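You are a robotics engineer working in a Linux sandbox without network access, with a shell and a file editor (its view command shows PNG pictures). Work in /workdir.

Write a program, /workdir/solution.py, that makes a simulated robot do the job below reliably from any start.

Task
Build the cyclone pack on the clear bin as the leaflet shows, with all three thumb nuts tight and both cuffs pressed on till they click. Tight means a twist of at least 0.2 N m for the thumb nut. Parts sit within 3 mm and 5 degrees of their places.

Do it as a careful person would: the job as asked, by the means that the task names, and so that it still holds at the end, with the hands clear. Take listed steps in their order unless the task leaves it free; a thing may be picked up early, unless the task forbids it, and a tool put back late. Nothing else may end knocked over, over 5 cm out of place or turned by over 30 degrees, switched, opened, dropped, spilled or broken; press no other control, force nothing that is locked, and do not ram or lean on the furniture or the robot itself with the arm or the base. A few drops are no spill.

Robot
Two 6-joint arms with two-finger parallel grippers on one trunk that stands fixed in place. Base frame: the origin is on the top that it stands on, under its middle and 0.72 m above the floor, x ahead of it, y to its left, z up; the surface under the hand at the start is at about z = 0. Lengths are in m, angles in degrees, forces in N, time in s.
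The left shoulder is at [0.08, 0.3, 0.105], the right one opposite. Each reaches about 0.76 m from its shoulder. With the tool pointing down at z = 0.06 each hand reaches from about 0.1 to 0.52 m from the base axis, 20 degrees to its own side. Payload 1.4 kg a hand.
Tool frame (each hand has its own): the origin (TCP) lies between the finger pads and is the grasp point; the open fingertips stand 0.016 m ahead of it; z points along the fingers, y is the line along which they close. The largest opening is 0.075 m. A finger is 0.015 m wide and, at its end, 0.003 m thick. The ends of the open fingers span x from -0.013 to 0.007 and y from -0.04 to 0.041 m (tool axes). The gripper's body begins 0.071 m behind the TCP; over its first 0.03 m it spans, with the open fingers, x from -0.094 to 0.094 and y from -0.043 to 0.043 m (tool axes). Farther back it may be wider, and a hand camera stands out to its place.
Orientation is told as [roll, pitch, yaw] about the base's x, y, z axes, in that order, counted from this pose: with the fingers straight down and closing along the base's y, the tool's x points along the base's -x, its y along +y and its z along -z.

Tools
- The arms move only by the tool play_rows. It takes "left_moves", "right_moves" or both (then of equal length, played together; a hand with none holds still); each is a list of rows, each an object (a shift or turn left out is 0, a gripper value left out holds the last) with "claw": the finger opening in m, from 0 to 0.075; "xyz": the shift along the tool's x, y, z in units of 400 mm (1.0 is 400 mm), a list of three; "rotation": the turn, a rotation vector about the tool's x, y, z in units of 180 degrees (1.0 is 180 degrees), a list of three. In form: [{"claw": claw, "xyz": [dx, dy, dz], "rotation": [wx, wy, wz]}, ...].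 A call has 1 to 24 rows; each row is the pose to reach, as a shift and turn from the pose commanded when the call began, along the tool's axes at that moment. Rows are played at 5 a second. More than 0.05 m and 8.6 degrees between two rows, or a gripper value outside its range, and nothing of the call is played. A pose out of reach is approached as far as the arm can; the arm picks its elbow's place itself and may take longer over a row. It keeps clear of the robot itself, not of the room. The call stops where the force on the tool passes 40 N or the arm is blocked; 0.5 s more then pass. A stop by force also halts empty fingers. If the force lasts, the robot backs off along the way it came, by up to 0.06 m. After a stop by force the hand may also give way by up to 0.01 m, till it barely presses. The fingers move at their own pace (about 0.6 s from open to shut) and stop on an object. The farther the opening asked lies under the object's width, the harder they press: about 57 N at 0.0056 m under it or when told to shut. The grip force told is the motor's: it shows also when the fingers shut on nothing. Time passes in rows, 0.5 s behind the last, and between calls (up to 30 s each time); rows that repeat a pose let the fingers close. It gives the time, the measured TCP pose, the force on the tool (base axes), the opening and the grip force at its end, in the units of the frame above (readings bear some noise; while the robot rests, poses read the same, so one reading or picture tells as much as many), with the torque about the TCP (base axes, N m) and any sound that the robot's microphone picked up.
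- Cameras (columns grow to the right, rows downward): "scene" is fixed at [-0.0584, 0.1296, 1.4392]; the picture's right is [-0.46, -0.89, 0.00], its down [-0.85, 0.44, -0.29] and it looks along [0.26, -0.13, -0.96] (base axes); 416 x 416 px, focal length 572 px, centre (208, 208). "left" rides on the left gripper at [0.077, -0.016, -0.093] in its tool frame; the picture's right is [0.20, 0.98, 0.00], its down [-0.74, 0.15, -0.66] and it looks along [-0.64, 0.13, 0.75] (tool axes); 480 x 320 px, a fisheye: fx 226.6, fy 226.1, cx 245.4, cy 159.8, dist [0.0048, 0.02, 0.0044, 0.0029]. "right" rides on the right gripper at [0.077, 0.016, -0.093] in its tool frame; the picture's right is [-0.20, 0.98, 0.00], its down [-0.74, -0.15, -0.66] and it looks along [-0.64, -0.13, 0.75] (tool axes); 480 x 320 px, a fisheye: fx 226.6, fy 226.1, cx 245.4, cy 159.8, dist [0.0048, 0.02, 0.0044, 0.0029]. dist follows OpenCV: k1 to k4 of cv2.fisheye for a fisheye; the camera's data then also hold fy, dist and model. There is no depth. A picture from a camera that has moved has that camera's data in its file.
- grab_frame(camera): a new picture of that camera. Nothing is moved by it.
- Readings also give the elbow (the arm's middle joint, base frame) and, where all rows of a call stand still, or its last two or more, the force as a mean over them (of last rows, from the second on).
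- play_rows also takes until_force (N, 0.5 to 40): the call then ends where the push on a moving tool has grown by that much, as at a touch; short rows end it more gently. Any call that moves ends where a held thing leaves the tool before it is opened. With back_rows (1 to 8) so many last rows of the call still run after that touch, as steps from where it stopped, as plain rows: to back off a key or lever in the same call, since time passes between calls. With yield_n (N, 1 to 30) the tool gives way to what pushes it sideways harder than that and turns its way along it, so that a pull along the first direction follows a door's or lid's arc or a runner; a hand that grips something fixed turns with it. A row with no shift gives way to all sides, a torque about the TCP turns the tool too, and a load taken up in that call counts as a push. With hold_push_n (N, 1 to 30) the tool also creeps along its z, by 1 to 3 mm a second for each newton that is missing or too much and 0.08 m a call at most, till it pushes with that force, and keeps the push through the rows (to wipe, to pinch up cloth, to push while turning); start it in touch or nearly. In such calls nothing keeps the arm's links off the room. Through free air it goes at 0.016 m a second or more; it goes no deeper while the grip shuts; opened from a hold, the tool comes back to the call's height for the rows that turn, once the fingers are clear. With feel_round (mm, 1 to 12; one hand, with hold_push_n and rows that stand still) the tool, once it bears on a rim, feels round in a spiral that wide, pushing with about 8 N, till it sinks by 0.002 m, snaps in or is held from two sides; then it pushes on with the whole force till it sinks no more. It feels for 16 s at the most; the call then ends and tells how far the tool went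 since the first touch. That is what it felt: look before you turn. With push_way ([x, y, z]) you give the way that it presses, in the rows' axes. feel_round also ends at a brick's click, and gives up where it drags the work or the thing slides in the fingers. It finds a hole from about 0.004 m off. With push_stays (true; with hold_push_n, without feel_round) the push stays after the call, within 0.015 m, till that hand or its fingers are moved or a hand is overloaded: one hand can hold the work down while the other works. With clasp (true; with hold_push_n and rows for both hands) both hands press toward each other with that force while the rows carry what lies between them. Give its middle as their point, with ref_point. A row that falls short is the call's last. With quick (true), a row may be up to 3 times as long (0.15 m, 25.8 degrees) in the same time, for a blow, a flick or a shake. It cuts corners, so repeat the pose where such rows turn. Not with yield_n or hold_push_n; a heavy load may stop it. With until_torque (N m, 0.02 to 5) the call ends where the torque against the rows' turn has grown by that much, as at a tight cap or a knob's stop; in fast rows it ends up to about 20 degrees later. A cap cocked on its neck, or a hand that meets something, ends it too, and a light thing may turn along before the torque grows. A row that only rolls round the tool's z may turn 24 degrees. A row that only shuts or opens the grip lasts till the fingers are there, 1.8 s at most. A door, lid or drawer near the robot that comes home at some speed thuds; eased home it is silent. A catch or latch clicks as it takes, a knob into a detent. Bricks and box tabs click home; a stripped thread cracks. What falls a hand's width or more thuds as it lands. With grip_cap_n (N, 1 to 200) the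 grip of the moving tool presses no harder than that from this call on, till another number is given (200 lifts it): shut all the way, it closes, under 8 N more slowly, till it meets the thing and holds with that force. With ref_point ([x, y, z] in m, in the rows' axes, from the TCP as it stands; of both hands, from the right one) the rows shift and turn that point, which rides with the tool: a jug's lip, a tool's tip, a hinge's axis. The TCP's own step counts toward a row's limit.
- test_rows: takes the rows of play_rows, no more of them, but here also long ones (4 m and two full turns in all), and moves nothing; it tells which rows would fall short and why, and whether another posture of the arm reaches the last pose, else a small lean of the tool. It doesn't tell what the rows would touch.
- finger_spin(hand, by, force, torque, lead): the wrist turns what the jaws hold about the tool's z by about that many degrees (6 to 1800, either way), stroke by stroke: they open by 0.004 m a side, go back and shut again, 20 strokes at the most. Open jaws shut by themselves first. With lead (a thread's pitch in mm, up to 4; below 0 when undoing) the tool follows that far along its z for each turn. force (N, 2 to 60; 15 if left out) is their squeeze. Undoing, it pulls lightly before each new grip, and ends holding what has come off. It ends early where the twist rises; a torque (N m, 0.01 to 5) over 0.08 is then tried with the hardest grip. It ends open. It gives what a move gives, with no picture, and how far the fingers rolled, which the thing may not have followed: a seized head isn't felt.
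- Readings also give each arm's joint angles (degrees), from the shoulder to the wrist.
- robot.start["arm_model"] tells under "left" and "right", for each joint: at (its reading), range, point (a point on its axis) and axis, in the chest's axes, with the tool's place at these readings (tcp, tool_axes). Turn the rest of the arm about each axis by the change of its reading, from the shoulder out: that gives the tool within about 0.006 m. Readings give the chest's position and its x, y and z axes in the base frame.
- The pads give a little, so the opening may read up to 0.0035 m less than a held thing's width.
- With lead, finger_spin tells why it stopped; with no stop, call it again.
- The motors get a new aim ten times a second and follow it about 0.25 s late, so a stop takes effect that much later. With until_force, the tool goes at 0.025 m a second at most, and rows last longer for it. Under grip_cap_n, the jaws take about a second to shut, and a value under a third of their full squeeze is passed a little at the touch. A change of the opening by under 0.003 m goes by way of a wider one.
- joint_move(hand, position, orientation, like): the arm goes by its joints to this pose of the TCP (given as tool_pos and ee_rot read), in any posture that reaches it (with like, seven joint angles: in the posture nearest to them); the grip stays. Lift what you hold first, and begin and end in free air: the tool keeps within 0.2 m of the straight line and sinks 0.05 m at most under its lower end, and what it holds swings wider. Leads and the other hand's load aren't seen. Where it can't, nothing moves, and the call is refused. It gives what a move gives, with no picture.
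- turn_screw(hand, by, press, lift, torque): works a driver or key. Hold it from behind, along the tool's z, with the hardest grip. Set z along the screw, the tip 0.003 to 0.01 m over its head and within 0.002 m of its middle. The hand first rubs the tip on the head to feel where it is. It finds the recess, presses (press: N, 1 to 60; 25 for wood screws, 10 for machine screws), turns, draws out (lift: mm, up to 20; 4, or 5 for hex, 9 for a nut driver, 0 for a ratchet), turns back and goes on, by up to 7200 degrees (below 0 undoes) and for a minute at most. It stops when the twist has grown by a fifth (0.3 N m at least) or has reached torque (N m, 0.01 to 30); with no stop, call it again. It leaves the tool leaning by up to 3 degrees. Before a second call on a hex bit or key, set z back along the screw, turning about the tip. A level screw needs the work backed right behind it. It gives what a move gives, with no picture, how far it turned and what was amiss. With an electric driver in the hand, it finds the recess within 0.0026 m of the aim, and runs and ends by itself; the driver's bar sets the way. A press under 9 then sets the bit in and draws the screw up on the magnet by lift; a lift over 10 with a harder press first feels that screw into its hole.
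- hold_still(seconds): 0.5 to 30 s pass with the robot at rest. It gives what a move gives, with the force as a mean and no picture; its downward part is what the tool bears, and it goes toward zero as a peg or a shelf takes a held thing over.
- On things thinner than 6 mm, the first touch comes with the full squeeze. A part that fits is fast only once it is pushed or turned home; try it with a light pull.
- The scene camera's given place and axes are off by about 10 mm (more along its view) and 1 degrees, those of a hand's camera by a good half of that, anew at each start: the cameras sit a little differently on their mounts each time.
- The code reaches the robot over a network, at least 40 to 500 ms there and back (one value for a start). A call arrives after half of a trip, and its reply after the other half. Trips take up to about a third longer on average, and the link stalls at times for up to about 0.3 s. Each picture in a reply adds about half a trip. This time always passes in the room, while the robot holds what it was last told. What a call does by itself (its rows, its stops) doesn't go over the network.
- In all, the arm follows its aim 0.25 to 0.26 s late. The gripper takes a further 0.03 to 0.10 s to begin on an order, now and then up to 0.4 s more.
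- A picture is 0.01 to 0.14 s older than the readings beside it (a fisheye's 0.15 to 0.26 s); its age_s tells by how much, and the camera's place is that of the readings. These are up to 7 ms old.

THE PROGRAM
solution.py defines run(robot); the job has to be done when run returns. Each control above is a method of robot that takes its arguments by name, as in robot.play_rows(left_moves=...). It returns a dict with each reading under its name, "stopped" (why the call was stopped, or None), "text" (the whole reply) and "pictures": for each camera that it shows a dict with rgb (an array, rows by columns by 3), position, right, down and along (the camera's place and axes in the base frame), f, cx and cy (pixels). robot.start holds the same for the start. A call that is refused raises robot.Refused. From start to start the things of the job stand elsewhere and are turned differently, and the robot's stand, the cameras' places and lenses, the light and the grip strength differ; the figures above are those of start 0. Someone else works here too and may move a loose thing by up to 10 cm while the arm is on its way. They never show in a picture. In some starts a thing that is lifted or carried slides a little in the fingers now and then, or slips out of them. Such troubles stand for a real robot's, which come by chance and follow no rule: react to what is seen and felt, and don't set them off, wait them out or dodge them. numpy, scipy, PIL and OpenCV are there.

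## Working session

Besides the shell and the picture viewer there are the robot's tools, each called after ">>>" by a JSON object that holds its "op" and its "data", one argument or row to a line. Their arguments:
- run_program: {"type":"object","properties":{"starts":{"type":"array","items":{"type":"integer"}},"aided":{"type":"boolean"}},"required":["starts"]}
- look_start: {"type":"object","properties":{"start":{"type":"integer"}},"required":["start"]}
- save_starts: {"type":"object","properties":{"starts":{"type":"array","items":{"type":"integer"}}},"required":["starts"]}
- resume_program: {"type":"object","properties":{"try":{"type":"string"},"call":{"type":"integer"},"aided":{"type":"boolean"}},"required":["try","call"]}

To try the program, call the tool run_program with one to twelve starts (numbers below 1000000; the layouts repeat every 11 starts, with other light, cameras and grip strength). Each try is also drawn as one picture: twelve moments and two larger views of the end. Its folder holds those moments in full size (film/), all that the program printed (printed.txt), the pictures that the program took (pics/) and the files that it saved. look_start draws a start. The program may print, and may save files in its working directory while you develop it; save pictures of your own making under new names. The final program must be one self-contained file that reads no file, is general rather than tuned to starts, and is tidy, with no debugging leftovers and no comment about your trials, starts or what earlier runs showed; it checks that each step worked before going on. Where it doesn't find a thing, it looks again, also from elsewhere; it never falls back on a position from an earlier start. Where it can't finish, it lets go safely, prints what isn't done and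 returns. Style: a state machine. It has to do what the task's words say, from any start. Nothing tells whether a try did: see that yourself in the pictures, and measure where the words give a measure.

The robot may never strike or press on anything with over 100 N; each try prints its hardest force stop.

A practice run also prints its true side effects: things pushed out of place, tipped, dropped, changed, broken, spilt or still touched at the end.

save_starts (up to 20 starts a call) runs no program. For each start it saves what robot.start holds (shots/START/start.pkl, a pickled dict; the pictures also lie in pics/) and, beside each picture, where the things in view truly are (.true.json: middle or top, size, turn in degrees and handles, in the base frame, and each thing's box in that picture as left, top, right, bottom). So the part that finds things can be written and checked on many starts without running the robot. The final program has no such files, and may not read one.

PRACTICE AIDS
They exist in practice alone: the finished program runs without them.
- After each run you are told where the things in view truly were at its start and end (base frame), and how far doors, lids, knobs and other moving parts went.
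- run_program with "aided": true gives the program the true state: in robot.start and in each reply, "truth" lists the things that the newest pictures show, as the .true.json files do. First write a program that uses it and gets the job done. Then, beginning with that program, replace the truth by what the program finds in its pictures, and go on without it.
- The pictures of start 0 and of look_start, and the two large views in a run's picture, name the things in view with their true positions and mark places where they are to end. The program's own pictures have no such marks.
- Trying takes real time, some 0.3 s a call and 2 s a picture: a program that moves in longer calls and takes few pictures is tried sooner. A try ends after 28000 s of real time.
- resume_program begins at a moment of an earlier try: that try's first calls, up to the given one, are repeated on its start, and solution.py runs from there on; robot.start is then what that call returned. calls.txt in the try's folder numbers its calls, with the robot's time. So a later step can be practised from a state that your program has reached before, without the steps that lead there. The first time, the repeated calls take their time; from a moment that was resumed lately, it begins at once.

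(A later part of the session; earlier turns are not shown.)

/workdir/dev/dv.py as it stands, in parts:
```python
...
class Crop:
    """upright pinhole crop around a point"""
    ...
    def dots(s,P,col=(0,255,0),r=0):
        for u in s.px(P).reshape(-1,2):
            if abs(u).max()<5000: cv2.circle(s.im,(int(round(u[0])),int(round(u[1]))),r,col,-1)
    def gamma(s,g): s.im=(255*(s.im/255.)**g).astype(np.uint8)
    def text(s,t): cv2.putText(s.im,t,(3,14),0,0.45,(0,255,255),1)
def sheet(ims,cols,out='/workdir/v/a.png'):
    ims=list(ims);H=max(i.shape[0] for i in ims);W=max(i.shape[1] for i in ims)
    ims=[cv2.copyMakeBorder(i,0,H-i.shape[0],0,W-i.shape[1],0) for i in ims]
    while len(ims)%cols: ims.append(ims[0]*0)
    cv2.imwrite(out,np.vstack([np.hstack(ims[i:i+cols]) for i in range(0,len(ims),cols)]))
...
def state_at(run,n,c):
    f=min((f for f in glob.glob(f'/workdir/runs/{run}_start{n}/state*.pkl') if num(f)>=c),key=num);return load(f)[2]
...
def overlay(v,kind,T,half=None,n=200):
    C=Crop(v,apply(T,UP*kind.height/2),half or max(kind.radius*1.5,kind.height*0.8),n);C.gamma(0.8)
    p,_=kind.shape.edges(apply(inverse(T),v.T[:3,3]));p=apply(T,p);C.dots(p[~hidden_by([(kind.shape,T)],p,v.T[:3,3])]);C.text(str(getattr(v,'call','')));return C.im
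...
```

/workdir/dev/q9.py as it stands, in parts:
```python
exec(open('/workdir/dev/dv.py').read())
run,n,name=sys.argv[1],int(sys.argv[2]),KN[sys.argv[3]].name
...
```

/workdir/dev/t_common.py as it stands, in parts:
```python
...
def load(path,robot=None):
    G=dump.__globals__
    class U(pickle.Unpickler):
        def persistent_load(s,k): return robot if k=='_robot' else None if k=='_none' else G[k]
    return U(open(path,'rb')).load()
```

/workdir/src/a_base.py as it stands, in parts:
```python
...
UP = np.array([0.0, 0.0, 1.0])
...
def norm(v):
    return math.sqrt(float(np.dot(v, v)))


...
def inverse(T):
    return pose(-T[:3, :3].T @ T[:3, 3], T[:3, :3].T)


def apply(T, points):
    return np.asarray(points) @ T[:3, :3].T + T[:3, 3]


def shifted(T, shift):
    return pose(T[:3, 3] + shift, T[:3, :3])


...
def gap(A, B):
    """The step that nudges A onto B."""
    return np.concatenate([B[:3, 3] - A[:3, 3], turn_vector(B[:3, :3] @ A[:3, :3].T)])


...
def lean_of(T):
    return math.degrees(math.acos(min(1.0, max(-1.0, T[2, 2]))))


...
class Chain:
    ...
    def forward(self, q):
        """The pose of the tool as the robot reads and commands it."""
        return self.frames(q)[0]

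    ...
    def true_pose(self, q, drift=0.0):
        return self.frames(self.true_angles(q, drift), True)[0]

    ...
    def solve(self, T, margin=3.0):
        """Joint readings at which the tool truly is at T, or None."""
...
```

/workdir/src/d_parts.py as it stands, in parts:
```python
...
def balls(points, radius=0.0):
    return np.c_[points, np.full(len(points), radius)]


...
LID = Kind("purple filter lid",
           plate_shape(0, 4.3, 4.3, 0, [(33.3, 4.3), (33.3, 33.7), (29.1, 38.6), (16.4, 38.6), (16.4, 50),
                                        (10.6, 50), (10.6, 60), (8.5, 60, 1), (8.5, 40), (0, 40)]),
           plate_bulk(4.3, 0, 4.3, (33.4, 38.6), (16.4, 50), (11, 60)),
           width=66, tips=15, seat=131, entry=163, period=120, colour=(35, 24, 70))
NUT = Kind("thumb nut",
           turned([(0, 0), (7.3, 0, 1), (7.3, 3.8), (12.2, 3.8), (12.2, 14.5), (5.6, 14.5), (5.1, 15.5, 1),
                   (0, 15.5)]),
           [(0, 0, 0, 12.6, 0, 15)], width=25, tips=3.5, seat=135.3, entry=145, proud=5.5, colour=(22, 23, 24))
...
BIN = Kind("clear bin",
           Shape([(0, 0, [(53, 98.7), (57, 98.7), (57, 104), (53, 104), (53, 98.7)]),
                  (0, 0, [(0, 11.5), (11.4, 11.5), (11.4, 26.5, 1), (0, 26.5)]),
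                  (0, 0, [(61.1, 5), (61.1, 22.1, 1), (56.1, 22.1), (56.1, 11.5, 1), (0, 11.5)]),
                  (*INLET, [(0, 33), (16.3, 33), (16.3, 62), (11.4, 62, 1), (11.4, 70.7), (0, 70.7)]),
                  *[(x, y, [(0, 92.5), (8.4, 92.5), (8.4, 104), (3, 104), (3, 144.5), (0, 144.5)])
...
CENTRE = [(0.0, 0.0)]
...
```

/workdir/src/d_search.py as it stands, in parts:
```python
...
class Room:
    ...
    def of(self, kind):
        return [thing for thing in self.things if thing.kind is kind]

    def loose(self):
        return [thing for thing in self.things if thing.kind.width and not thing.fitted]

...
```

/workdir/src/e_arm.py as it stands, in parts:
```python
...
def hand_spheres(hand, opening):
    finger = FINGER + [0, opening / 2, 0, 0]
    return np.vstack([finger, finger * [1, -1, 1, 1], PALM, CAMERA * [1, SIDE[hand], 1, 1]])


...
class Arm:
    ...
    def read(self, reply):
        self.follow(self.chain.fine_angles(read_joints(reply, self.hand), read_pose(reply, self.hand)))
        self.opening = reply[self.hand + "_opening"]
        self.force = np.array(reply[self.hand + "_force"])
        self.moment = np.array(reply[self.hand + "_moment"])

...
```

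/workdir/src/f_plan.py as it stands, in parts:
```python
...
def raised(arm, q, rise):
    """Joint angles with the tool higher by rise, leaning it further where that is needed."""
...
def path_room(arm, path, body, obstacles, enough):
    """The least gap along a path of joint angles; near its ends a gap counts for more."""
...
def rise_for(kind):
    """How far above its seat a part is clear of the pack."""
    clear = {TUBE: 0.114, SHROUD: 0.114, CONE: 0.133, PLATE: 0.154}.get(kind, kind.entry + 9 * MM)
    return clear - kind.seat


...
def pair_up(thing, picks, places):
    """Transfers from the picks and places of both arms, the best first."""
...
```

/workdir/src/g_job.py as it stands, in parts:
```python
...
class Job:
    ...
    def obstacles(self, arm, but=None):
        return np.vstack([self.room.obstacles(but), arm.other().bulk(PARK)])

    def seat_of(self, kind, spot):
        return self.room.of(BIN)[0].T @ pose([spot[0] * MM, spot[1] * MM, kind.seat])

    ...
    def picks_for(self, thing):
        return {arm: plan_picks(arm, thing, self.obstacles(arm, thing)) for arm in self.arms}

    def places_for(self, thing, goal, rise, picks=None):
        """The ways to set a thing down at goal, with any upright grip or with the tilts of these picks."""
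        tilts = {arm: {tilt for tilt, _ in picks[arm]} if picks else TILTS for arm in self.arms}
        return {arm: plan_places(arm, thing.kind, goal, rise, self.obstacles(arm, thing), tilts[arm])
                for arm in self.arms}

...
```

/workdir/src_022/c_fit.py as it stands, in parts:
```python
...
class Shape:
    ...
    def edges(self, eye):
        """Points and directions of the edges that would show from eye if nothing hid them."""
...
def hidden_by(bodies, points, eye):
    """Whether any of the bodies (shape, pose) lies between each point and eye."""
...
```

```bash
cd /workdir; f=runs/027_start34/log.txt; n=$(grep -n "Done: thumb nut" $f | head -1 | cut -d: -f1); tail -n +$n $f | grep -v " step \|sweep" | cut -c1-200 | head -120
```

```text
[759 1199] PRINT Done: thumb nut.
[759 1199] == choose thumb nut cpu 216 MB 221
[763 1215]    approach True 69 left tilt 26 goal [429.6   3.6 135.3] 0 cost 0.76 room [30.5  8.3] aside [0. 0. 0.] at [371.  149.1   0. ]
[763 1215] == pick thumb nut cpu 225 MB 221
[765 1216]    fit pick/fit nut q 0.64 48 [ 0.3 -0.4  0.2  0.   0.   0. ]
[768 1220]    settle True [ 0.1 -0.1  2.2] [-0.6 -0.4  0.1] [-0.1  0.1  0.1]
[769 1222]    grip 0.0 F[0.9 0.3 0.7] M[-0.01  0.03  0.  ] o0.0227
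[770 1224] == carry thumb nut cpu 225 MB 221
[772 1224]    held thumb nut q 0.65 [ 0.5  0.2  0.6  0.  -1.2  0. ] o 0.0227
[774 1229] == insert thumb nut cpu 225 MB 221
[776 1230]    held thumb nut q 0.34 [-0.6  0.1 -0.9 -0.  -0.2  0. ] o 0.0228
[776 1230]    fit pack_shift nut q 0.17 113 [-0.6  0.6  0.9  0.  -0.   0. ]
[779 1234]    settle True [-2.6 -0.5  0.4] [-0.8 -0.5 -0.2] [-0.5 -0.7 -0.2] [ 0.1  0.1 -0.2] [ 0.  -0.2 -0. ]
[783 1238]    lowered 8.5 [-0.2 -1.4  8.7 -1.1 -1.6 -0.2] F[ 2.6 -2.8  2.5] M[0.36 0.16 0.03] o0.0228
[783 1238] PRINT The thumb nut sticks 8 mm above its seat.
[786 1240]    held thumb nut q 0.13 [ 0.   0.1 -0.   0.  -0.2  0. ] o 0.0228
[786 1240]    fit pack_shift nut q 0.18 108 [-1.1  0.6  1.1  0.1 -0.1  0. ]
[791 1247]    settle True [-0.2 -1.2 -6.3] [-2.1 -0.9  3.3] [-1.6 -0.3  2.4] [-1.4 -0.2  1.8] [-1.1  0.   1.9] [ 0.2 -0.1 -0.8] [ 0.1  0.1 -0.1]
[795 1251]    lowered 8.2 [ 0.3 -1.3  9.2 -1.3 -1.6 -0.2] F[ 4.9 -3.9  4.5] M[ 0.32  0.18 -0.05] o0.0228
[795 1251] PRINT The thumb nut sticks 8 mm above its seat.
[798 1253]    held thumb nut q 0.13 [ 0.   0.1  0.   0.  -0.3  0. ] o 0.0228
[798 1253]    fit pack_shift nut q 0.13 110 [-0.8  0.1  0.9 -0.  -0.  -0. ]
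[803 1260]    settle False [-2.  -0.  -6.4] [-3.7  1.   7.4] [-1.8 -0.4  1.2] [-1.2 -0.1 -0.1] [-0.  -1.1  0.1] [ 0.5 -0.5 -0.1] [-0.1  0.1  0. ]
[807 1264]    lowered 8.7 [ 0.4 -0.4  9.  -0.9 -0.9 -0.3] F[ 2.8 -1.5  0.5] M[ 0.18  0.04 -0.02] o0.0228
[807 1264] PRINT The thumb nut sticks 9 mm above its seat.
[810 1266]    held thumb nut q 0.06 [ 0.4 -0.1  0.9 -0.  -1.  -0. ] o 0.0228
[810 1266]    fit pack_shift nut q 0.23 108 [-1.   0.   1.1  0.  -0.1  0. ]
[813 1270]    settle True [ 1.7 -0.3 -6.7] [-2.   0.6  4.3] [-1.6  0.2  3.9] [-0.4 -0.2  0.6] [ 0.  -0.1  0. ]
[817 1274]    lowered 10.9 [ 3.4 -3.4 11.7 -1.7 -2.3  0.1] F[ 1.6 -0.6  1. ] M[ 0.04  0.01 -0.02] o0.0228
[817 1274] PRINT The thumb nut sticks 11 mm above its seat.
[820 1276]    held thumb nut q 0.14 [0.2 0.  0.6 0.  0.7 0. ] alt 0.34 [ 0.4  0.  -2.1  0.1 -1.8  0.2] o 0.0228
[820 1276]    fit pack_shift nut q 0.47 110 [-1.2  0.2  1.   0.1 -0.1  0. ]
[825 1282]    settle True [-2.4 -1.2  1. ] [-1.6 -1.9  0.8] [-0.8 -0.8  0.8] [-0.7 -0.3 -2.9] [-0.6 -0.3 -3.5] [0.3 0.1 1.2] [-0.1 -0.1  0.1]
[830 1288]    lowered 8.6 [ 0.5 -0.4  8.7 -1.4 -1.4 -0.5] F[-0.7 -0.1 -0.1] M[ 0.28  0.13 -0.06] o0.0229
[830 1288] PRINT The thumb nut sticks 9 mm above its seat.
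[833 1290]    held thumb nut q 0.12 [ 0.   0.   0.1 -0.  -0.6  0. ] o 0.0228
[833 1290]    fit pack_shift nut q 0.2 111 [-0.2  0.9  0.9  0.1 -0.   0. ]
[837 1295]    settle True [-0.7 -0.  -6.3] [-2.6  1.1  3.9] [-1.7  0.1  4. ] [-0.3 -0.7  0.7] [ 0.2 -0.4 -0.5] [0.  0.  0.2]
[841 1300]    lowered 8.6 [-0.6 -1.5  9.  -0.8 -1.2 -0.2] F[ 1.7 -1.3  1.4] M[0.17 0.15 0.02] o0.0228
[841 1300] PRINT The thumb nut sticks 9 mm above its seat.
[844 1302]    held thumb nut q 0.09 [ 0.2 -0.   0.4  0.  -0.1 -0. ] alt 0.18 [-0.9 -0.  -2.1  0.  -4.7  0.1] o 0.0228
[844 1302]    fit pack_shift nut q 0.5 111 [-1.   0.5  1.2  0.  -0.1 -0. ]
[849 1308]    settle False [-3.9  0.6 -2. ] [-1.7 -0.6  2.2] [-1.6 -1.   1.2] [-0.2  0.5  0.3] [-0.2  0.5  0.3] [ 0.7  0.  -0.3] [-0.1  0.1 -0.2]
[853 1313]    lowered 10.9 [ 3.8 -1.1 11.8 -1.2 -1.2 -0.2] F[-0.3  0.5 -0.5] M[ 0.01 -0.03  0.  ] o0.0228
[853 1313] PRINT The thumb nut sticks 11 mm above its seat.
[856 1314]    held thumb nut q 0.37 [-0.6  0.  -1.4 -0.  -0.4  0. ] alt 0.45 [ 0.7  0.  -2.1  0.1 -1.4  0.1] o 0.0228
[856 1314]    fit pack_shift nut q 0.5 111 [-0.8  0.5  1.4  0.  -0.   0. ]
[857 1316]    settle True [ 0.6  0.2 -0.1] [0.4 0.  1.4] [-0.3 -0.1  0. ]
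[861 1320]    lowered 11.1 [-2.7  0.3 11.8 -0.8 -1.4 -0. ] F[ 2.  -1.2  2.9] M[0.04 0.05 0.  ] o0.0228
[861 1320] PRINT The thumb nut sticks 11 mm above its seat.
[861 1320] PRINT Setback: the thumb nut does not go in.
[861 1320] == put_back thumb nut cpu 229 MB 221
[864 1326] == set_down thumb nut cpu 231 MB 221
[867 1328]    held thumb nut q 0.6 [-0.4  0.2 -1.5 -0.  -0.3  0. ] o 0.0228
[867 1328]    settle True [-0.1 -1.8  2.4] [-0.1 -0.1 -0.1]
[871 1333]    lowered 1.7 [ 3.4 -3.5  2.4 -0.7 -1.1 -0.2] F[ 1.3 -0.1  1.9] M[0.03 0.06 0.02] o0.0228
[872 1334]    grip 0.032 F[ 1.2 -0.5  1.6] M[ 0.02  0.05 -0.05] o0.0314
[873 1336] PRINT Setback: the thumb nut needs a new grip.
[873 1336] == choose thumb nut cpu 231 MB 221
[877 1352]    approach True 73 right tilt 26 goal [429.6   3.6 135.3] 0 cost 0.86 room [28.3  8.3] aside [0. 0. 0.] at [363.4 156.5   0. ]
[877 1352] == pick thumb nut cpu 239 MB 221
[879 1353]    fit pick/fit nut q 0.64 48 [-0.9  0.2  0.   0.   0.   0. ]
[882 1357]    settle True [ 1.5 -1.3  0.5] [ 0.7 -0.6  0.1] [-0.   0.1  0.1]
[883 1359]    grip 0.0 F[-0.1 -1.3  0.3] M[-0.01  0.   -0.04] o0.024
[884 1361] == carry thumb nut cpu 239 MB 221
[886 1362]    held thumb nut q 0.6 [ 0.4 -0.3  0.1 -0.  -0.2  0. ] o 0.024
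[888 1366] == insert thumb nut cpu 239 MB 221
[890 1367]    held thumb nut q 0.47 [-0.3 -0.1 -0.2 -0.1 -0.7 -0. ] o 0.024
[890 1367]    fit pack_shift nut q 0.5 115 [-0.8  0.8  0.5  0.  -0.1 -0. ]
[891 1368]    settle True [-0.9  1.4  6.2] [-0.3 -0.4 -0.2] [-0.4  0.1  0.1]
[895 1373]    lowered 6.9 [ 0.3 -1.2  7.4  0.6 -1.4  0.3] F[3.9 2.7 3.6] M[ 0.    0.11 -0.01] o0.024
[895 1373] PRINT The thumb nut sticks 7 mm above its seat.
[898 1375]    held thumb nut q 0.23 [ 0.4 -0.1  0.9  0.  -0.9 -0. ] o 0.0236
[898 1375]    fit pack_shift nut q 0.21 119 [ 0.4  0.   0.   0.  -0.   0. ]
[903 1381]    settle False [-1.3  0.6 -6.6] [-1.2  0.5 -6.3] [-0.7  0.1 -6. ] [-0.7 -0.  -5.8] [-0.6 -0.2 -5.7] [-0.5 -0.5 -5.5] [-0.4  0.8  0.1]
[906 1385]    lowered 8.7 [-0.3 -0.7  7.8  0.7 -0.8  0.5] F[3.6 3.4 2.3] M[-0.11  0.03  0.  ] o0.0235
[906 1385] PRINT The thumb nut sticks 9 mm above its seat.
[909 1387]    held thumb nut q 0.11 [ 0.3  0.   0.7 -0.  -1.2  0. ] alt 0.2 [ 2.5  0.1 -0.5  0.1 -4.8 -0.1] o 0.0233
[909 1387]    fit pack_shift nut q 0.48 117 [-0.   0.1  1.3  0.1 -0.   0. ]
[914 1393]    settle False [-1.7 -1.3 -7.1] [-1.9 -0.9 -6.4] [-1.9 -0.8 -6. ] [-1.9 -0.6 -6. ] [-1.9 -0.6 -6. ] [-1.9 -0.7 -5.8] [-0.6  1.  -0.1]
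[917 1397]    lowered 8.6 [-0.5 -0.8  6.9  0.2 -0.6  0.3] F[-5.6 -3.5 -4.8] M[-0.01 -0.08  0.07] o0.0231
[917 1397] PRINT The thumb nut sticks 9 mm above its seat.
[920 1399]    held thumb nut q 0.14 [ 0.4  0.1  0.7 -0.  -1.   0. ] alt 0.25 [ 3.   0.1  0.   0.   0.3 -0.1] o 0.0231
[920 1399]    fit pack_shift nut q 0.5 119 [-0.1  0.   1.3 -0.  -0.1 -0. ]
[925 1405]    settle False [ 0.9 -0.2 -6.1] [ 0.8  0.  -5.7] [ 0.7 -0.  -5.5] [ 0.7  0.  -5.2] [ 0.7  0.1 -5.1] [ 0.6  0.1 -4.7] [-0.3  0.4 -0. ]
[928 1409]    lowered 8.7 [-0.9  0.4  7.5  0.7 -0.9  0.1] F[ 0.1 -1.   0.7] M[-0.04 -0.04  0.01] o0.0231
[928 1409] PRINT The thumb nut sticks 9 mm above its seat.
[931 1411]    held thumb nut q 0.13 [ 0.5  0.1  0.8 -0.  -0.8  0. ] alt 0.23 [ 3.6  0.1  0.   0.1  0.9 -0.2] o 0.0231
[931 1411]    fit pack_shift nut q 0.24 120 [ 0.6  0.1 -0.   0.  -0.  -0. ]
[936 1417]    settle False [-1.6 -0.9 -6.7] [-1.6 -0.9 -6.2] [-1.5 -0.9 -5.7] [-1.2 -1.3 -5.6] [-1.  -1.3 -5.1] [-0.9 -1.4 -5.1] [-0.7  0.9 -0. ]
[939 1421]    lowered 8.9 [-1.7 -0.3  7.3  0.4 -0.4  0.1] F[-1.2 -1.7 -1.5] M[ 0.   -0.08 -0.02] o0.0231
[939 1421] PRINT The thumb nut sticks 9 mm above its seat.
[942 1422]    held thumb nut q 0.17 [ 0.7  0.1  0.8  0.  -0.2 -0. ] o 0.0231
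[942 1422]    fit pack_shift nut q 0.49 119 [-0.3  0.7  1.  -0.  -0.1  0. ]
[947 1429]    settle False [-1.   0.6 -6.5] [-1.1  0.6 -6. ] [-0.9  0.3 -5.8] [-0.9  0.3 -4.9] [-0.7  0.  -4.7] [-0.6  0.1 -5. ] [-0.3  0.6  0.1]
[950 1432]    lowered 8.6 [-0.2 -1.4  7.8  0.4 -0.4  0.2] F[3.  1.9 2.4] M[ 0.   -0.06 -0.07] o0.0231
[950 1432] PRINT The thumb nut sticks 9 mm above its seat.
[953 1434]    held thumb nut q 0.21 [ 0.4  0.   0.6  0.   0.1 -0. ] o 0.0231
[953 1434]    fit pack_shift nut q 0.24 120 [ 0.9 -0.  -0.   0.  -0.   0. ]
[958 1441]    settle False [-4.3 -0.5 -6.6] [-4.4 -0.6 -6.6] [-4.1 -0.9 -5.3] [-4.  -1.  -5.8] [-3.8 -1.2 -5.6] [-3.7 -1.2 -5.3] [-0.7  1.2  0.1]
[961 1445]    lowered 8.7 [-1.3 -0.6  7.4  0.4 -0.1  0.4] F[-1.7 -1.5 -1.4] M[ 0.03 -0.03  0.01] o0.0231
[961 1445] PRINT The thumb nut sticks 9 mm above its seat.
[964 1446]    held thumb nut q 0.12 [-0.1 -0.2  0.2 -0.   0.2  0. ] o 0.0231
[964 1446]    fit pack_shift nut q 0.5 117 [-0.2  0.   1.2  0.  -0.   0. ]
[969 1453]    settle False [ 2.4  0.  -6.3] [ 1.9  0.7 -6. ] [ 1.5  1.1 -5.7] [ 1.7  0.7 -5.7] [ 1.5  1.1 -5. ] [ 1.4  1.  -4.9] [-0.2  0.4 -0.1]
[972 1456]    lowered 9.0 [-1.   0.3  7.7  0.6 -1.2 -0.1] F[0.1 1.2 1.2] M[0.01 0.04 0.  ] o0.0231
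[972 1456] PRINT The thumb nut sticks 9 mm above its seat.
[972 1456] PRINT Setback: the thumb nut does not go in.
[972 1456] == put_back thumb nut cpu 243 MB 221
[975 1464] == set_down thumb nut cpu 246 MB 221
[976 1466]    text: ['stopped in row 5 (right hand): the arm was blocked (hand on something outside); the commanded pose is now the measured one']
[978 1467]    held thumb nut q 0.08 [ 0.5  0.   0.7  0.  -0.   0. ] o 0.025
[981 1477]    text: ['stopped in row 7 (right hand): the force on the tool passed its limit at 41 N (the readings are from after the stop); the commanded pose is now the measured one']
[984 1488]    text: ['stopped in row 8 (right hand): the arm was blocked (hand on something outside); the commanded pose is now the measured one']
[984 1488]    settle False [  64.1 -150.1  132.3] [  62.2 -141.1  122.7] [  64.2 -150.3  132.3] [  62.  -140.9  124.2] [  63.9 -151.4  135.2] [-26.4 -22.3 -11.9]
[986 1494]    text: ['stopped in row 2 (right hand): the force on the tool passed its limit at 44 N (the readings are from after the stop); the commanded pose is now the measured one']
[988 1496]    lowered 143.1 [  70.1 -159.   143.1  -25.9  -15.9  -12.1] F[-1.7 -4.3 -2. ] M[ 0.16 -0.05 -0.02] o0.025
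[989 1497]    grip 0.032 F[-0.2 -1.7 -0.7] M[-0.09 -0.02  0.01] o0.0317
[990 1498]    text: ['right hand out of reach, approached as far as the arm can: row 2 (row 2: joint 4 at its end (1 is at the shoulder); short by 0.006 m and 0.0 degrees)']
[990 1498] PRINT Setback: the thumb nut needs a new grip.
```

```bash
cd /workdir; show(){ f=runs/027_start$1/log.txt; n=$(grep -n "$2" $f | head -1 | cut -d: -f1); echo "=== $1 $2"; sed -n "$((n-$3)),$((n+$4))p" $f | grep -v " step " | cut -c1-230; }; show 37 "no way" 9 12; show 37 "sticks 21" 12 12; show 43 "did not get" 7 8; show 44 "barred" 10 3; show 40 slipped 8 8
```

```text
=== 37 no way
[696 1023]    test: right hand would fall short: row 21, 22 (row 21: the arm would meet the robot's body; short by 0.01 m and 0.0 degrees; no clear posture reaches the last pose from here)
[697 1023]    test: right hand would fall short: row 22, 23 (row 22: the arm would meet the robot's body; short by 0.011 m and 0.0 degrees; no clear posture reaches the last pose from here)
[698 1023]    test: right hand would fall short: row 22, 23 (row 22: the arm would meet the robot's body; short by 0.011 m and 0.0 degrees; no clear posture reaches the last pose from here)
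[699 1023]    test: right hand would fall short: row 22, 23 (row 22: the arm would meet the robot's body; short by 0.009 m and 0.0 degrees; no clear posture reaches the last pose from here)
[700 1023]    test: right hand would fall short: row 21, 22 (row 21: the arm would meet the robot's body; short by 0.01 m and 0.0 degrees; no clear posture reaches the last pose from here)
[701 1023]    test: right hand would fall short: row 22, 23 (row 22: the arm would meet the robot's body; short by 0.009 m and 0.0 degrees; no clear posture reaches the last pose from here)
[702 1023]    test: right hand would fall short: row 21, 22 (row 21: the arm would meet the robot's body; short by 0.01 m and 0.0 degrees; no clear posture reaches the last pose from here)
[702 1023]    approach False 16 right tilt 14 goal [ 200. -280.    0.] 0 cost 3.24 room [31.4 30.3] aside [0. 0. 0.] at [  36.7 -160.     0. ]
[702 1023]    approach False 0
[702 1023] PRINT Setback: there is no way to bring the purple cone to its place.
[702 1023] == search purple cone cpu 414 MB 226
[726 1102]    stock 6 missing [] fallen []
[726 1102] == choose purple cone cpu 443 MB 226
[727 1102]    test: right hand would fall short: row 21, 22, 23 (row 21: the arm would meet the robot's body; short by 0.005 m and 0.0 degrees; no clear posture reaches the last pose from here)
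[728 1102]    test: right hand would fall short: row 23 (row 23: the arm would meet the robot's body; short by 0.025 m and 0.0 degrees; no clear posture reaches the last pose from here)
[729 1102]    test: right hand would fall short: row 20, 21, 22, 23 (row 20: the arm would meet the robot's body; short by 0.009 m and 0.0 degrees; no clear posture reaches the last pose from here)
[730 1102]    test: right hand would fall short: row 22 (row 22: the arm would meet the robot's body; short by 0.032 m and 0.0 degrees; no clear posture reaches the last pose from here)
[731 1102]    test: right hand would fall short: row 18, 19, 20, 21, 22, 23 (row 18: the arm would meet the robot's body; short by 0.004 m and 0.0 degrees; no clear posture reaches the last pose from here)
[732 1102]    test: right hand would fall short: row 23 (row 23: the arm would meet the robot's body; short by 0.031 m and 0.0 degrees; no clear posture reaches the last pose from here)
[733 1102]    test: right hand would fall short: row 22, 23 (row 22: the arm would meet the robot's body; short by 0.01 m and 0.0 degrees; no clear posture reaches the last pose from here)
[734 1102]    test: right hand would fall short: row 23 (row 23: the arm would meet the robot's body; short by 0.028 m and 0.0 degrees; no clear posture reaches the last pose from here)
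[735 1102]    test: right hand would fall short: row 22, 23 (row 22: the arm would meet the robot's body; short by 0.011 m and 0.0 degrees; no clear posture reaches the last pose from here)
=== 37 sticks 21
[852 1286]    settle True [ 0.5 -0.8  1.4] [-0.2  0.2 -1.2] [0.1 0.1 0. ]
[853 1287]    grip 0.0 F[0.2 0.3 0.8] M[-0.01 -0.01 -0.01] o0.0432
[854 1289] == carry white pleated filter cpu 471 MB 226
[856 1290]    held white pleated filter q 0.57 [ 1.   0.1  0.3 -0.   0.4 -0. ] o 0.0432
[858 1295] == insert white pleated filter cpu 472 MB 226
[860 1296]    held white pleated filter q 0.48 [ 0.4  0.2  0.2 -0.   0.3 -0. ] o 0.0432
[860 1296]    fit pack_shift cone q 0.41 343 [ 0.1  0.1  0.3 -0.1  0.  -0.1]
[862 1299]    settle True [1.1 1.4 3.1] [-0.2  0.9 -2.4] [ 0.1  0.  -1.1] [0.  0.2 0. ]
[866 1303]    lowered 21.2 [ 0.9 -1.1 21.9 -1.9 -1.8 -0. ] F[ 1.2 -2.2  3.7] M[0.06 0.08 0.01] o0.0432
[866 1303] PRINT The white pleated filter sticks 21 mm above its seat.
[869 1305]    held white pleated filter q 0.55 [ 0.5  0.   0.   0.   0.3 -0. ] o 0.0432
[869 1305]    fit pack_shift cone q 0.43 350 [-0.5 -0.1  0.1 -0.1  0.  -0.1]
[870 1307]    settle True [-0.   0.3  0.1] [ 0.3  0.  -0.7] [-0.1  0.1 -0. ]
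[876 1313]    lowered 1.0 [ 0.6 -0.   1.2 -0.7 -0.6  0. ] F[ 1.2 -1.1  1.9] M[0.06 0.05 0.02] o0.0432
[876 1313] == release white pleated filter cpu 473 MB 226
[877 1315]    grip 0.051 F[ 1.1 -0.8  0.7] M[ 0.    0.03 -0.01] o0.0515
[878 1316] == verify white pleated filter cpu 473 MB 226
=== 43 did not get
[442 802] == choose purple cone cpu 150 MB 224
[445 838]    test: left hand would fall short: row 22 (row 22: the arm would meet the robot's body; short by 0.009 m and 0.0 degrees; another posture of the arm reaches the last pose)
[448 848]    approach True 12 left tilt 38 goal [ 160. -160.    0.] 0 cost 2.96 room [10.8 38.8] aside [0. 0. 0.] at [ 121.  -216.4    0. ]
[448 848] == pick purple cone cpu 184 MB 224
[450 849]    fit pick/fit cone q 0.68 88 [-0.1  0.3  0.2  0.   0.   0. ]
[452 853]    text: ["left hand out of reach, approached as far as the arm can: row 3 (row 3: the arm would meet the robot's body; short by 0.004 m and 0.0 degrees)"]
[453 854]    grip 0.041 F[0.2 0.  0.5] M[ 0.05 -0.01 -0.01] o0.0412
[454 856] PRINT Setback: the fingers did not get hold of the purple cone.
[454 856] == search purple cone cpu 184 MB 224
[483 913]    stock 6 missing [] fallen []
[483 913] == choose purple cone cpu 207 MB 224
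[487 951]    test: left hand would fall short: row 22 (row 22: the arm would meet the robot's body; short by 0.02 m and 0.0 degrees; no clear posture reaches the last pose from here)
[488 951]    test: left hand would fall short: row 23 (row 23: the arm would meet the robot's body; short by 0.021 m and 0.0 degrees; no clear posture reaches the last pose from here)
[489 951]    test: left hand would fall short: row 22 (row 22: the arm would meet the robot's body; short by 0.02 m and 0.0 degrees; no clear posture reaches the last pose from here)
[490 951]    test: left hand would fall short: row 23 (row 23: the arm would meet the robot's body; short by 0.021 m and 0.0 degrees; no clear posture reaches the last pose from here)
[491 951]    test: left hand would fall short: row 22 (row 22: the arm would meet the robot's body; short by 0.02 m and 0.0 degrees; no clear posture reaches the last pose from here)
=== 44 barred
[612 942] PRINT Done: blue foam sleeve.
[612 942] == choose purple filter lid cpu 234 MB 222
[614 949]    approach True 29 right tilt 32 goal [369.5  -2.2 131. ] 0 cost 1.26 room [39.8  7.5] aside [-2.5 -4.3  0. ] at [ 579.7 -221.     0. ]
[614 949] == pick purple filter lid cpu 237 MB 222
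[616 950]    fit pick/fit lid q 0.48 223 [0.4 0.9 0.9 0.  0.  0.1]
[619 955]    settle True [-0.1 -1.2  0.5] [ 0.1 -0.5 -0.5] [-0.1 -0.1 -0.2]
[620 956]    grip 0.0 F[-1.8  0.1 -0.5] M[ 0.03 -0.05 -0.03] o0.0676
[623 960]    settle False [ 0.6  2.7 -4.2] [-2.  -0.4 -3.2] [-2.2 -1.1 -1.9] [-0.1  0.4 -0.1]
[624 962] == carry purple filter lid cpu 237 MB 222
[626 963]    held purple filter lid q 0.55 [-0.5  0.3 -0.6  0.1  0.1 -0.1] o 0.0676
[626 963] PRINT Setback: the way is barred for the purple filter lid.
[626 963] == put_back purple filter lid cpu 241 MB 222
[628 972] == set_down purple filter lid cpu 242 MB 222
[631 974]    held purple filter lid q 0.51 [-0.7  0.1 -0.2  0.1  0.1 -0. ] o 0.0676
=== 40 slipped
[158 274] == pick green inlet cuff cpu 69 MB 223
[160 275]    fit pick/fit green q 0.65 88 [-0.5  0.4  0.6  0.   0.   0. ]
[163 281]    settle True [1.  0.3 1. ] [0.  0.5 0.1] [0.  0.  0.2]
[164 283]    grip 0.0 F[ 0.2 -0.8  1.3] M[0.   0.02 0.05] o0.0305
[165 285] == carry green inlet cuff cpu 69 MB 223
[166 286]    text: ['stopped in row 1 (right hand): the held thing left the tool; the commanded pose is now the measured one']
[167 286]    held green inlet cuff q 0.01 [ 0.  -0.   0.   0.  -0.1 -0. ] o 0.0
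[167 286] == dropped green inlet cuff cpu 70 MB 223
[168 289] PRINT Setback: the green inlet cuff slipped out of the fingers.
[168 289] == search green inlet cuff cpu 70 MB 223
[193 326]    stock 6 missing [] fallen [('green inlet cuff', array([ 217.9, -357.4,   14.7]), 90)]
[193 326] == choose green inlet cuff cpu 95 MB 223
[196 362]    approach True 8 right tilt 66 goal [ 316.  -283.3    4.7] 17 cost 0.62 room [13.9 18.3] aside [0. 0. 0.] at [ 199.9 -357.5   14.7]
[196 362] == pick green inlet cuff cpu 102 MB 223
[198 363]    fit pick/fit green q 0.42 87 [-0.8 -1.   0.1  0.   0.  -0.8]
[201 369]    settle True [2.1 1.1 1.6] [-0.3 -0.4 -0.1] [-0.1  0.  -0.2]
[202 370]    grip 0.0 F[-0.2 -0.2  1.2] M[-0.02 -0.02  0.  ] o0.0294
```

```bash
cd /workdir; for n in 35 36 38 40 43; do f=runs/027_start$n/log.txt; k=$(grep -n "sticks 7" $f | head -1 | cut -d: -f1); sed -n "$((k-1)),$((k+9))p" $f | grep -v " step " | cut -c1-200; echo; done; grep -h -B0 -A0 "lowered" runs/027_start*/log.txt | wc -l
```

```text
[1028 1728]    lowered 7.0 [ 0.5  0.6  7.2  0.7 -0.9  0. ] F[-0.2 -0.4 -0.9] M[-0.01  0.1   0.  ] o0.0244
[1028 1728] PRINT The thumb nut sticks 7 mm above its seat.
[1031 1730]    held thumb nut q 0.49 [-0.1  0.1 -0.2 -0.  -1.9  0. ] o 0.0244
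[1031 1730]    fit pack_shift shroud q 0.44 740 [-0.3 -0.9  1.5  0.   0.1  0.1]
[1036 1736]    settle True [ 0.3  0.9 -2.9] [-0.7  0.1  1.6] [-0.7  0.1  1.5] [-0.5 -0.4 -0.1] [-0.6 -0.2 -0.1] [ 0.4  0.  -0.1] [ 0.1  0.1 -0.1]
[1040 1740]    lowered 6.9 [ 0.2  1.   7.2  0.8 -0.7 -0.1] F[-1.6 -0.6 -2.1] M[ 0.01  0.07 -0.01] o0.0243
[1040 1740] == release thumb nut cpu 322 MB 224
[1041 1742]    grip 0.032 F[1.4 0.1 0.1] M[0.   0.01 0.01] o0.032

[985 1781]    lowered 7.2 [-0.4 -0.6  7.2  0.5 -0.9  0.3] F[0.2 1.2 0.4] M[-0.1   0.07  0.  ] o0.0244
[985 1781] PRINT The thumb nut sticks 7 mm above its seat.
[988 1783]    held thumb nut q 0.17 [-0.1 -0.   0.1 -0.  -1.1 -0. ] o 0.0244
[988 1783]    fit pack_shift cone q 0.19 111 [ 0.5  0.3  0.7 -0.  -0.   0. ]
[993 1790]    settle True [ 0.1 -0.1 -6.5] [ 0.1 -0.1 -6.3] [0.7 0.3 6.5] [ 0.  -0.3  3.3] [ 0.1 -0.3  3.2] [ 0.1 -0.2  1.6] [ 0.1 -0.1  0.1]
[997 1795]    lowered 6.9 [ 0.  -0.6  7.3  0.1 -0.8  0.4] F[3.8 2.9 2.1] M[-0.15  0.08 -0.01] o0.0244
[997 1795] == release thumb nut cpu 335 MB 225
[998 1796]    grip 0.032 F[1.5 1.3 0.6] M[-0.01  0.05  0.02] o0.0324

[784 1289]    lowered 6.8 [ 0.5  0.7  7.1  0.6 -1.2 -0. ] F[2.7 1.6 0.5] M[-0.09  0.03  0.04] o0.0248
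[784 1289] PRINT The thumb nut sticks 7 mm above its seat.
[787 1291]    held thumb nut q 0.56 [ 0.1 -0.1  0.1 -0.  -1.8 -0. ] o 0.0248
[787 1291]    fit pack_shift nut q 0.43 750 [-0.7 -0.3  1.4 -0.1 -0.   0.2]
[789 1294]    settle True [-0.7  0.1 -2. ] [-1.  -0.6  1.4] [-0.3  0.   1. ] [ 0.1 -0.1  0.1]
[794 1300]    lowered 6.3 [ 0.9  0.9  7.   1.  -1.3  0. ] F[1.5 1.1 1.6] M[-0.22  0.12  0.03] o0.0248
[794 1300] == release thumb nut cpu 239 MB 235

[1022 1980]    lowered 7.1 [ 0.5  0.1  7.1  0.6 -1.1 -0. ] F[1.1 1.4 1.1] M[-0.23  0.1  -0.03] o0.0241
[1022 1980] PRINT The thumb nut sticks 7 mm above its seat.
[1025 1982]    held thumb nut q 0.5 [-0.  -0.  -0.  -0.  -1.8  0. ] o 0.0241
[1025 1982]    fit pack_shift green q 0.27 103 [ 1.   0.1  0.  -0.  -0.   0. ]
[1030 1990]    settle False [-0.7  0.6 -6.5] [-1.5  1.   6.5] [-0.9  0.2  0.2] [0.9 0.7 1.7] [-0.1 -0.3 -2. ] [-0.2 -0.4 -2.2] [-0.2  0.4  0.2]
[1034 1995]    lowered 6.8 [ 0.3 -0.2  7.3  0.9 -1.   0.5] F[0.4 1.8 2.1] M[-0.16  0.08  0.  ] o0.0241
[1034 1995] == release thumb nut cpu 311 MB 223
[1035 1997]    grip 0.032 F[0.6 0.6 1.5] M[-0.03  0.04  0.02] o0.032

[869 1725]    lowered 6.9 [ 0.3 -0.6  7.4 -1.  -1.  -0.1] F[ 0.6 -1.   0.2] M[ 0.19 -0.04 -0.05] o0.0236
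[869 1725] PRINT The thumb nut sticks 7 mm above its seat.
[872 1728]    held thumb nut q 0.54 [ 0.5 -0.2  0.5  0.  -1.2  0. ] alt 0.63 [ 2.2 -0.2 -0.6  0.1 -2.8  0.2] o 0.0235
[872 1728]    fit pack_shift cone q 0.43 741 [-0.3  0.1  1.3  0.1  0.1 -0.1]
[875 1734]    settle True [ 0.7 -0.9 -3.7] [-0.2  0.   2.9] [0.2 0.2 2.5] [-0.2 -0.3  0.3] [-0.   0.   0.3]
[879 1739]    lowered 6.8 [ 0.1 -0.5  7.4 -0.5 -0.8 -0.7] F[-1.6  2.1 -2. ] M[-0.16 -0.02 -0.1 ] o0.0235
[879 1739] == release thumb nut cpu 309 MB 224
[880 1741]    grip 0.032 F[-0.6  0.9  0. ] M[-0.01 -0.03  0.01] o0.0327

529
```

```bash
cd /workdir; cat > dev/q10.py <<'E'
exec(open('/workdir/dev/dv.py').read())
job=state_at('027',34,759);ims=[]
for c in (772,776,786,820,856,890,898,909):
    d=load(f'runs/027_start34/views/{c}.pkl');v=d[2];held=d[4]
    T=v.tool@held
    ims.append(overlay(v,NUT,T,0.035,330))
    C=Crop(v,apply(T,UP*NUT.height/2),0.035,330);C.gamma(0.6)
    p,_=NUT.shape.edges(apply(inverse(T),v.T[:3,3]));C.dots(apply(T,p))
    for th in job.room.things:
        if th.fitted and th.kind in (LID,) or th.kind is BIN:
            p,_=th.kind.shape.edges(apply(inverse(th.T),v.T[:3,3]));p=apply(th.T,p);C.dots(p[~hidden_by([(th.kind.shape,th.T)],p,v.T[:3,3])],(0,0,255))
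    C.text(str(c));ims[-1]=C.im
    print(c,[t['centre'] for t in d[5] if t['name']=='thumb nut'],T[:3,3].round(4))
sheet(ims,4)
E
python3 dev/q10.py; for r in 024 027; do cat runs/${r}_start*/log.txt | awk '/== insert thumb nut/{f=1} /== release|== put_back/{f=0} f&&/lowered/{printf "%s ",$4}'; echo; done
```

```text
772 [[0.098, 0.105, 0.008], [0.335, -0.061, 0.144]] [0.3666 0.1501 0.0322]
776 [[0.098, 0.105, 0.008], [0.335, -0.061, 0.144]] [0.427  0.0037 0.1503]
786 [[0.098, 0.105, 0.008], [0.335, -0.061, 0.144]] [0.4283 0.0031 0.1447]
820 [[0.098, 0.105, 0.008], [0.335, -0.061, 0.144]] [0.4266 0.0036 0.1543]
856 [[0.098, 0.105, 0.008], [0.335, -0.061, 0.144]] [0.4269 0.0049 0.1533]
890 [[0.098, 0.105, 0.008], [0.335, -0.061, 0.144]] [0.4286 0.006  0.1562]
898 [[0.098, 0.105, 0.008], [0.335, -0.061, 0.144]] [0.4279 0.0038 0.1431]
909 [[0.098, 0.105, 0.008], [0.335, -0.061, 0.144]] [0.4289 0.0026 0.143 ]
6.6 6.5 6.1 6.7 7.1 7.0 6.9 7.2 7.1 6.7 7.1 6.6 8.6 8.3 5.7 6.6 6.8 9.3 7.0 5.9 6.4 6.0 6.8 6.5 6.0 6.4 6.5 6.5 5.5 6.4 6.4 6.5 
6.6 8.5 8.2 8.7 10.9 8.6 8.6 10.9 11.1 6.9 8.7 8.6 8.7 8.9 8.6 8.7 9.0 4.9 5.8 6.6 7.0 6.9 6.4 6.7 7.2 6.9 6.1 6.2 6.7 6.5 6.8 6.3 6.5 6.1 6.7 6.6 6.6 6.6 7.1 6.8 6.6 6.3 6.4 5.8 6.3 6.5 6.2 6.9 6.8 6.6 6.3 6.7 6.5 6.3 5.5 5.7 
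```

View /workdir/v/a.png

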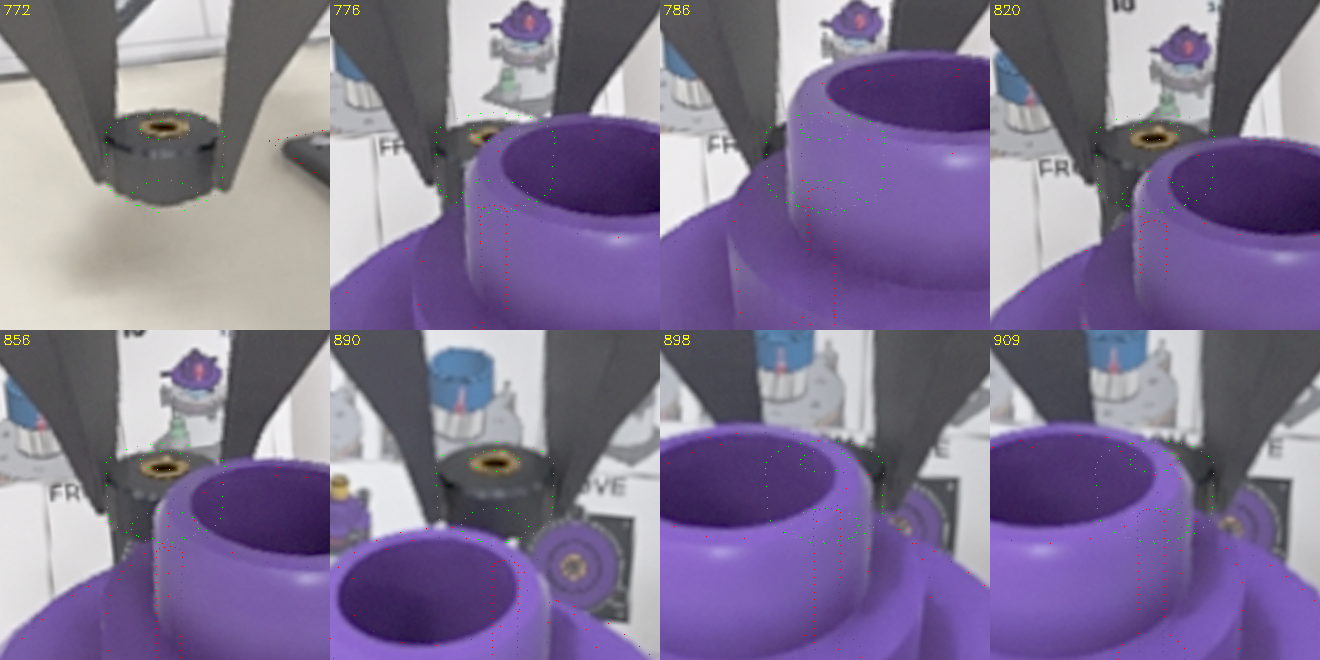

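```bash
cd /workdir; cat > dev/q11.py <<'E'
exec(open('/workdir/dev/dv.py').read())
import collections
job=state_at('027',34,759);L=collections.defaultdict(list)
for d in sorted(glob.glob('runs/027_start*')+glob.glob('runs/024_start*')):
    QS=load(d+'/qs.pkl')
    job=load(min(glob.glob(d+'/state*.pkl'),key=num))[2]
    for q in QS:
        if q[2]=='settle':
            g=gap(job.rig.arms[q[3]].chain.forward(q[4]),q[5]);L[q[1]].append((norm(g[:3])*1e3,d[-10:],q[0],g[2]*1e3))
for k,v in L.items():
    v.sort(reverse=True);a=np.array([x[0] for x in v]);print(k,len(v),np.percentile(a,[50,90,99]).round(1),[(round(x[0],1),x[1][-2:],x[2]) for x in v if 'start34' not in x[1]][:8])
E
python3 dev/q11.py; grep -h -A4 "sticks" runs/02[2457]_start*/log.txt | grep -v "^--" | awk '/sticks/{s=$0} /settle/{if(s!~/nut/ && s!="") print substr(s,1,75), "|", $4,$5,$6,$7,$8; s=""}' | head -30
```

```text
pick 719 [2.4 4.1 5.9] [(8.4, '44', 623), (7.6, '35', 647), (7.3, '12', 515), (6.8, '44', 622), (6.4, '18', 817), (6.1, '37', 921), (6.0, '37', 920), (5.9, '12', 514)]
insert 1518 [ 2.8  4.8 22.7] [(16.7, '14', 667), (11.5, '14', 666), (11.1, '36', 989), (7.7, '40', 328), (7.3, '40', 327), (6.8, '13', 212), (6.6, '43', 701), (6.6, '15', 765)]
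screw 919 [2.7 4.4 5.7] [(7.5, '13', 929), (6.1, '45', 894), (5.7, '17', 1132), (5.7, '13', 928), (5.5, '45', 875), (5.4, '45', 918), (5.4, '13', 977), (5.4, '17', 1131)]
tighten 78 [2.7 3.9 5.5] [(5.7, '17', 1161), (5.4, '17', 1160), (5.2, '15', 1100), (4.7, '15', 1102), (4.7, '14', 823), (4.1, '43', 1157), (4.0, '43', 1158), (4.0, '15', 907)]
set_down 38 [  2.3   6.2 154.6] [(7.7, '21', 447), (7.6, '21', 448), (5.6, '15', 934), (5.2, '15', 935), (4.2, '44', 984), (4.1, '37', 1238), (3.6, '15', 933), (3.5, '42', 962)]
[440 767] PRINT The grey vortex plate sticks 10 mm above its seat. | True [-0.6 -1.1 -0.9] [
[449 926] PRINT The orange gasket sticks 2 mm above its seat. | True [-0.1 -0. -0.9] [-0.1
[133 252] PRINT The green inlet cuff sticks 8 mm above its seat. | True [-1.5 -0.5 -1.3] [-1.6
[453 970] PRINT The grey vortex plate sticks 11 mm above its seat. | True [-1.4 -0.1 -0.2] [-0.3
[483 854] PRINT The grey vortex plate sticks 20 mm above its seat. | False [-2.6 -1.2 -2. ]
[494 867] PRINT The grey vortex plate sticks 20 mm above its seat. | True [-1.3 -2.8 -2.1] [-0.2
[503 877] PRINT The grey vortex plate sticks 18 mm above its seat. | False [-0.7 0.1 -1.7] [-0.5
[517 893] PRINT The grey vortex plate sticks 18 mm above its seat. | False [-1.1 -2.1 -1.2] [
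[532 915] PRINT The grey vortex plate sticks 13 mm above its seat. | True [-2.1 0.4 -2.8] [-1.6
[543 931] PRINT The grey vortex plate sticks 14 mm above its seat. | True [-2.9 -2.4 -1.5] [-0.5
[551 940] PRINT The grey vortex plate sticks 17 mm above its seat. | True [ 1.7 -0.6 -2.5]
[457 874] PRINT The grey vortex plate sticks 18 mm above its seat. | False [-2.2 0.1 -1. ]
[468 889] PRINT The grey vortex plate sticks 19 mm above its seat. | False [-2.2 -3.2 -1.4] [-0.
[479 904] PRINT The grey vortex plate sticks 17 mm above its seat. | True [ 0.9 -0.2 0.4]
[488 916] PRINT The grey vortex plate sticks 17 mm above its seat. | False [-1.2 -0.8 -0.2] [-0.7
[502 938] PRINT The grey vortex plate sticks 15 mm above its seat. | True [-1.8 0.9 -0.4] [-0.3
[512 955] PRINT The grey vortex plate sticks 15 mm above its seat. | True [-2.9 -2.5 -0.3] [-0.2
[522 972] PRINT The grey vortex plate sticks 15 mm above its seat. | True [ 2. 0.4 -0.2]
[175 330] PRINT The mesh shroud sticks 50 mm above its seat. | True [-0.4 -0.6 1.1] [-0.4
[372 666] PRINT The purple cone sticks 20 mm above its seat. | False [-1.4 1.6 1.1] [-1.6
[385 683] PRINT The purple cone sticks 20 mm above its seat. | False [-3.9 1.2 0.9] [-3.5
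[398 701] PRINT The purple cone sticks 20 mm above its seat. | False [-0.7 0.5 -0.4] [-0.7
[411 718] PRINT The purple cone sticks 20 mm above its seat. | False [-2.6 0.3 -0.2] [-2.2
[424 735] PRINT The purple cone sticks 20 mm above its seat. | False [-0.1 3.1 -0.2] [-0.9
[437 752] PRINT The purple cone sticks 20 mm above its seat. | False [-5. 1.5 0.5] [-3.7
[450 770] PRINT The purple cone sticks 20 mm above its seat. | False [-0.2 -1.3 0.5] [
[502 854] PRINT The purple cone sticks 19 mm above its seat. | False [-2.4 0. 1.4] [-0.9
[515 871] PRINT The purple cone sticks 19 mm above its seat. | False [-3.7 -0.4 0.5] [-1.6
[528 889] PRINT The purple cone sticks 19 mm above its seat. | False [-1.5 1.2 2.1] [-0.9
[541 906] PRINT The purple cone sticks 19 mm above its seat. | True [-2. -1.5 1.1] [-0.8
```

```bash
cd /workdir; cat > dev/q12.py <<'E'
exec(open('/workdir/dev/dv.py').read())
job=state_at('027',44,612);QS={q[0]:q for q in load('runs/027_start44/qs.pkl')}
d=load('runs/027_start44/views/626.pkl');held=d[4];arm=job.rig.arms['right'];arm.q=QS[625][4];arm.opening=0.0676
lid=job.room.of(LID)[0];goal=job.seat_of(LID,CENTRE[0])
ways=pair_up(lid,job.picks_for(lid),job.places_for(lid,goal,rise_for(LID)));t=ways[0]
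print(t.tilt,t.bearing,np.degrees(arm.q).round(),np.degrees(t.place.path[0]).round())
body=np.vstack([hand_spheres('right',0.0676),balls(apply(held,LID.skin))]);obs=job.obstacles(arm,lid)
top=arm.chain.solve(shifted(t.goal,UP*t.place.rise)@inverse(held),1.0);print(np.degrees(top).round())
rises=(0,0.03,0.07,0.12,0.18,0.25)
ups=[[q if not r else raised(arm,q,r) for r in rises] for q in (arm.q,top)]
for u in ups: print([None if q is None else round(lean_of(arm.chain.true_pose(q)@held)) for q in u])
for i in range(6):
    print([None if ups[0][i] is None or ups[1][j] is None else round(1e3*path_room(arm,[arm.q]+[ups[0][i]]*(i>0)+[ups[1][j]]*(j>0)+[top],body,obs,-1),1) for j in range(6)])
print([(x.kind.name,x.T[:3,3].round(3)) for x in job.room.loose()], job.room.fixtures[7].round(3))
E
python3 dev/q12.py
```

```text
32 0 [  5.  43.  57.  56.  68. -48.] [ 51.  24.  58.  74. 116.  45.]
[ 51.  24.  58.  74. 116.  46.]
[1, 1, 7, 7, 23, 31]
[0, 0, 8, 16, 32, 48]
[np.float64(-15.5), np.float64(-14.4), np.float64(-15.4), np.float64(-13.5), np.float64(-16.8), np.float64(-15.8)]
[np.float64(-16.0), np.float64(-11.0), np.float64(-7.9), np.float64(-8.2), np.float64(-10.2), np.float64(-11.7)]
[np.float64(-11.4), np.float64(0.3), np.float64(-0.1), np.float64(-0.9), np.float64(-1.7), np.float64(-3.0)]
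[np.float64(3.1), np.float64(3.1), np.float64(3.1), np.float64(3.1), np.float64(3.1), np.float64(3.1)]
[np.float64(2.6), np.float64(2.6), np.float64(2.6), np.float64(2.6), np.float64(2.6), np.float64(2.6)]
[np.float64(2.1), np.float64(2.1), np.float64(2.1), np.float64(2.1), np.float64(2.1), np.float64(2.1)]
[('purple filter lid', array([ 0.58 , -0.221,  0.   ])), ('yellow outlet cuff', array([ 0.182, -0.301,  0.   ])), ('thumb nut', array([0.368, 0.243, 0.   ])), ('thumb nut', array([ 0.529, -0.006,  0.   ])), ('thumb nut', array([0.334, 0.09 , 0.   ]))] [0.662 0.091 0.    0.    0.    0.015 0.1   0.244 0.012]
```

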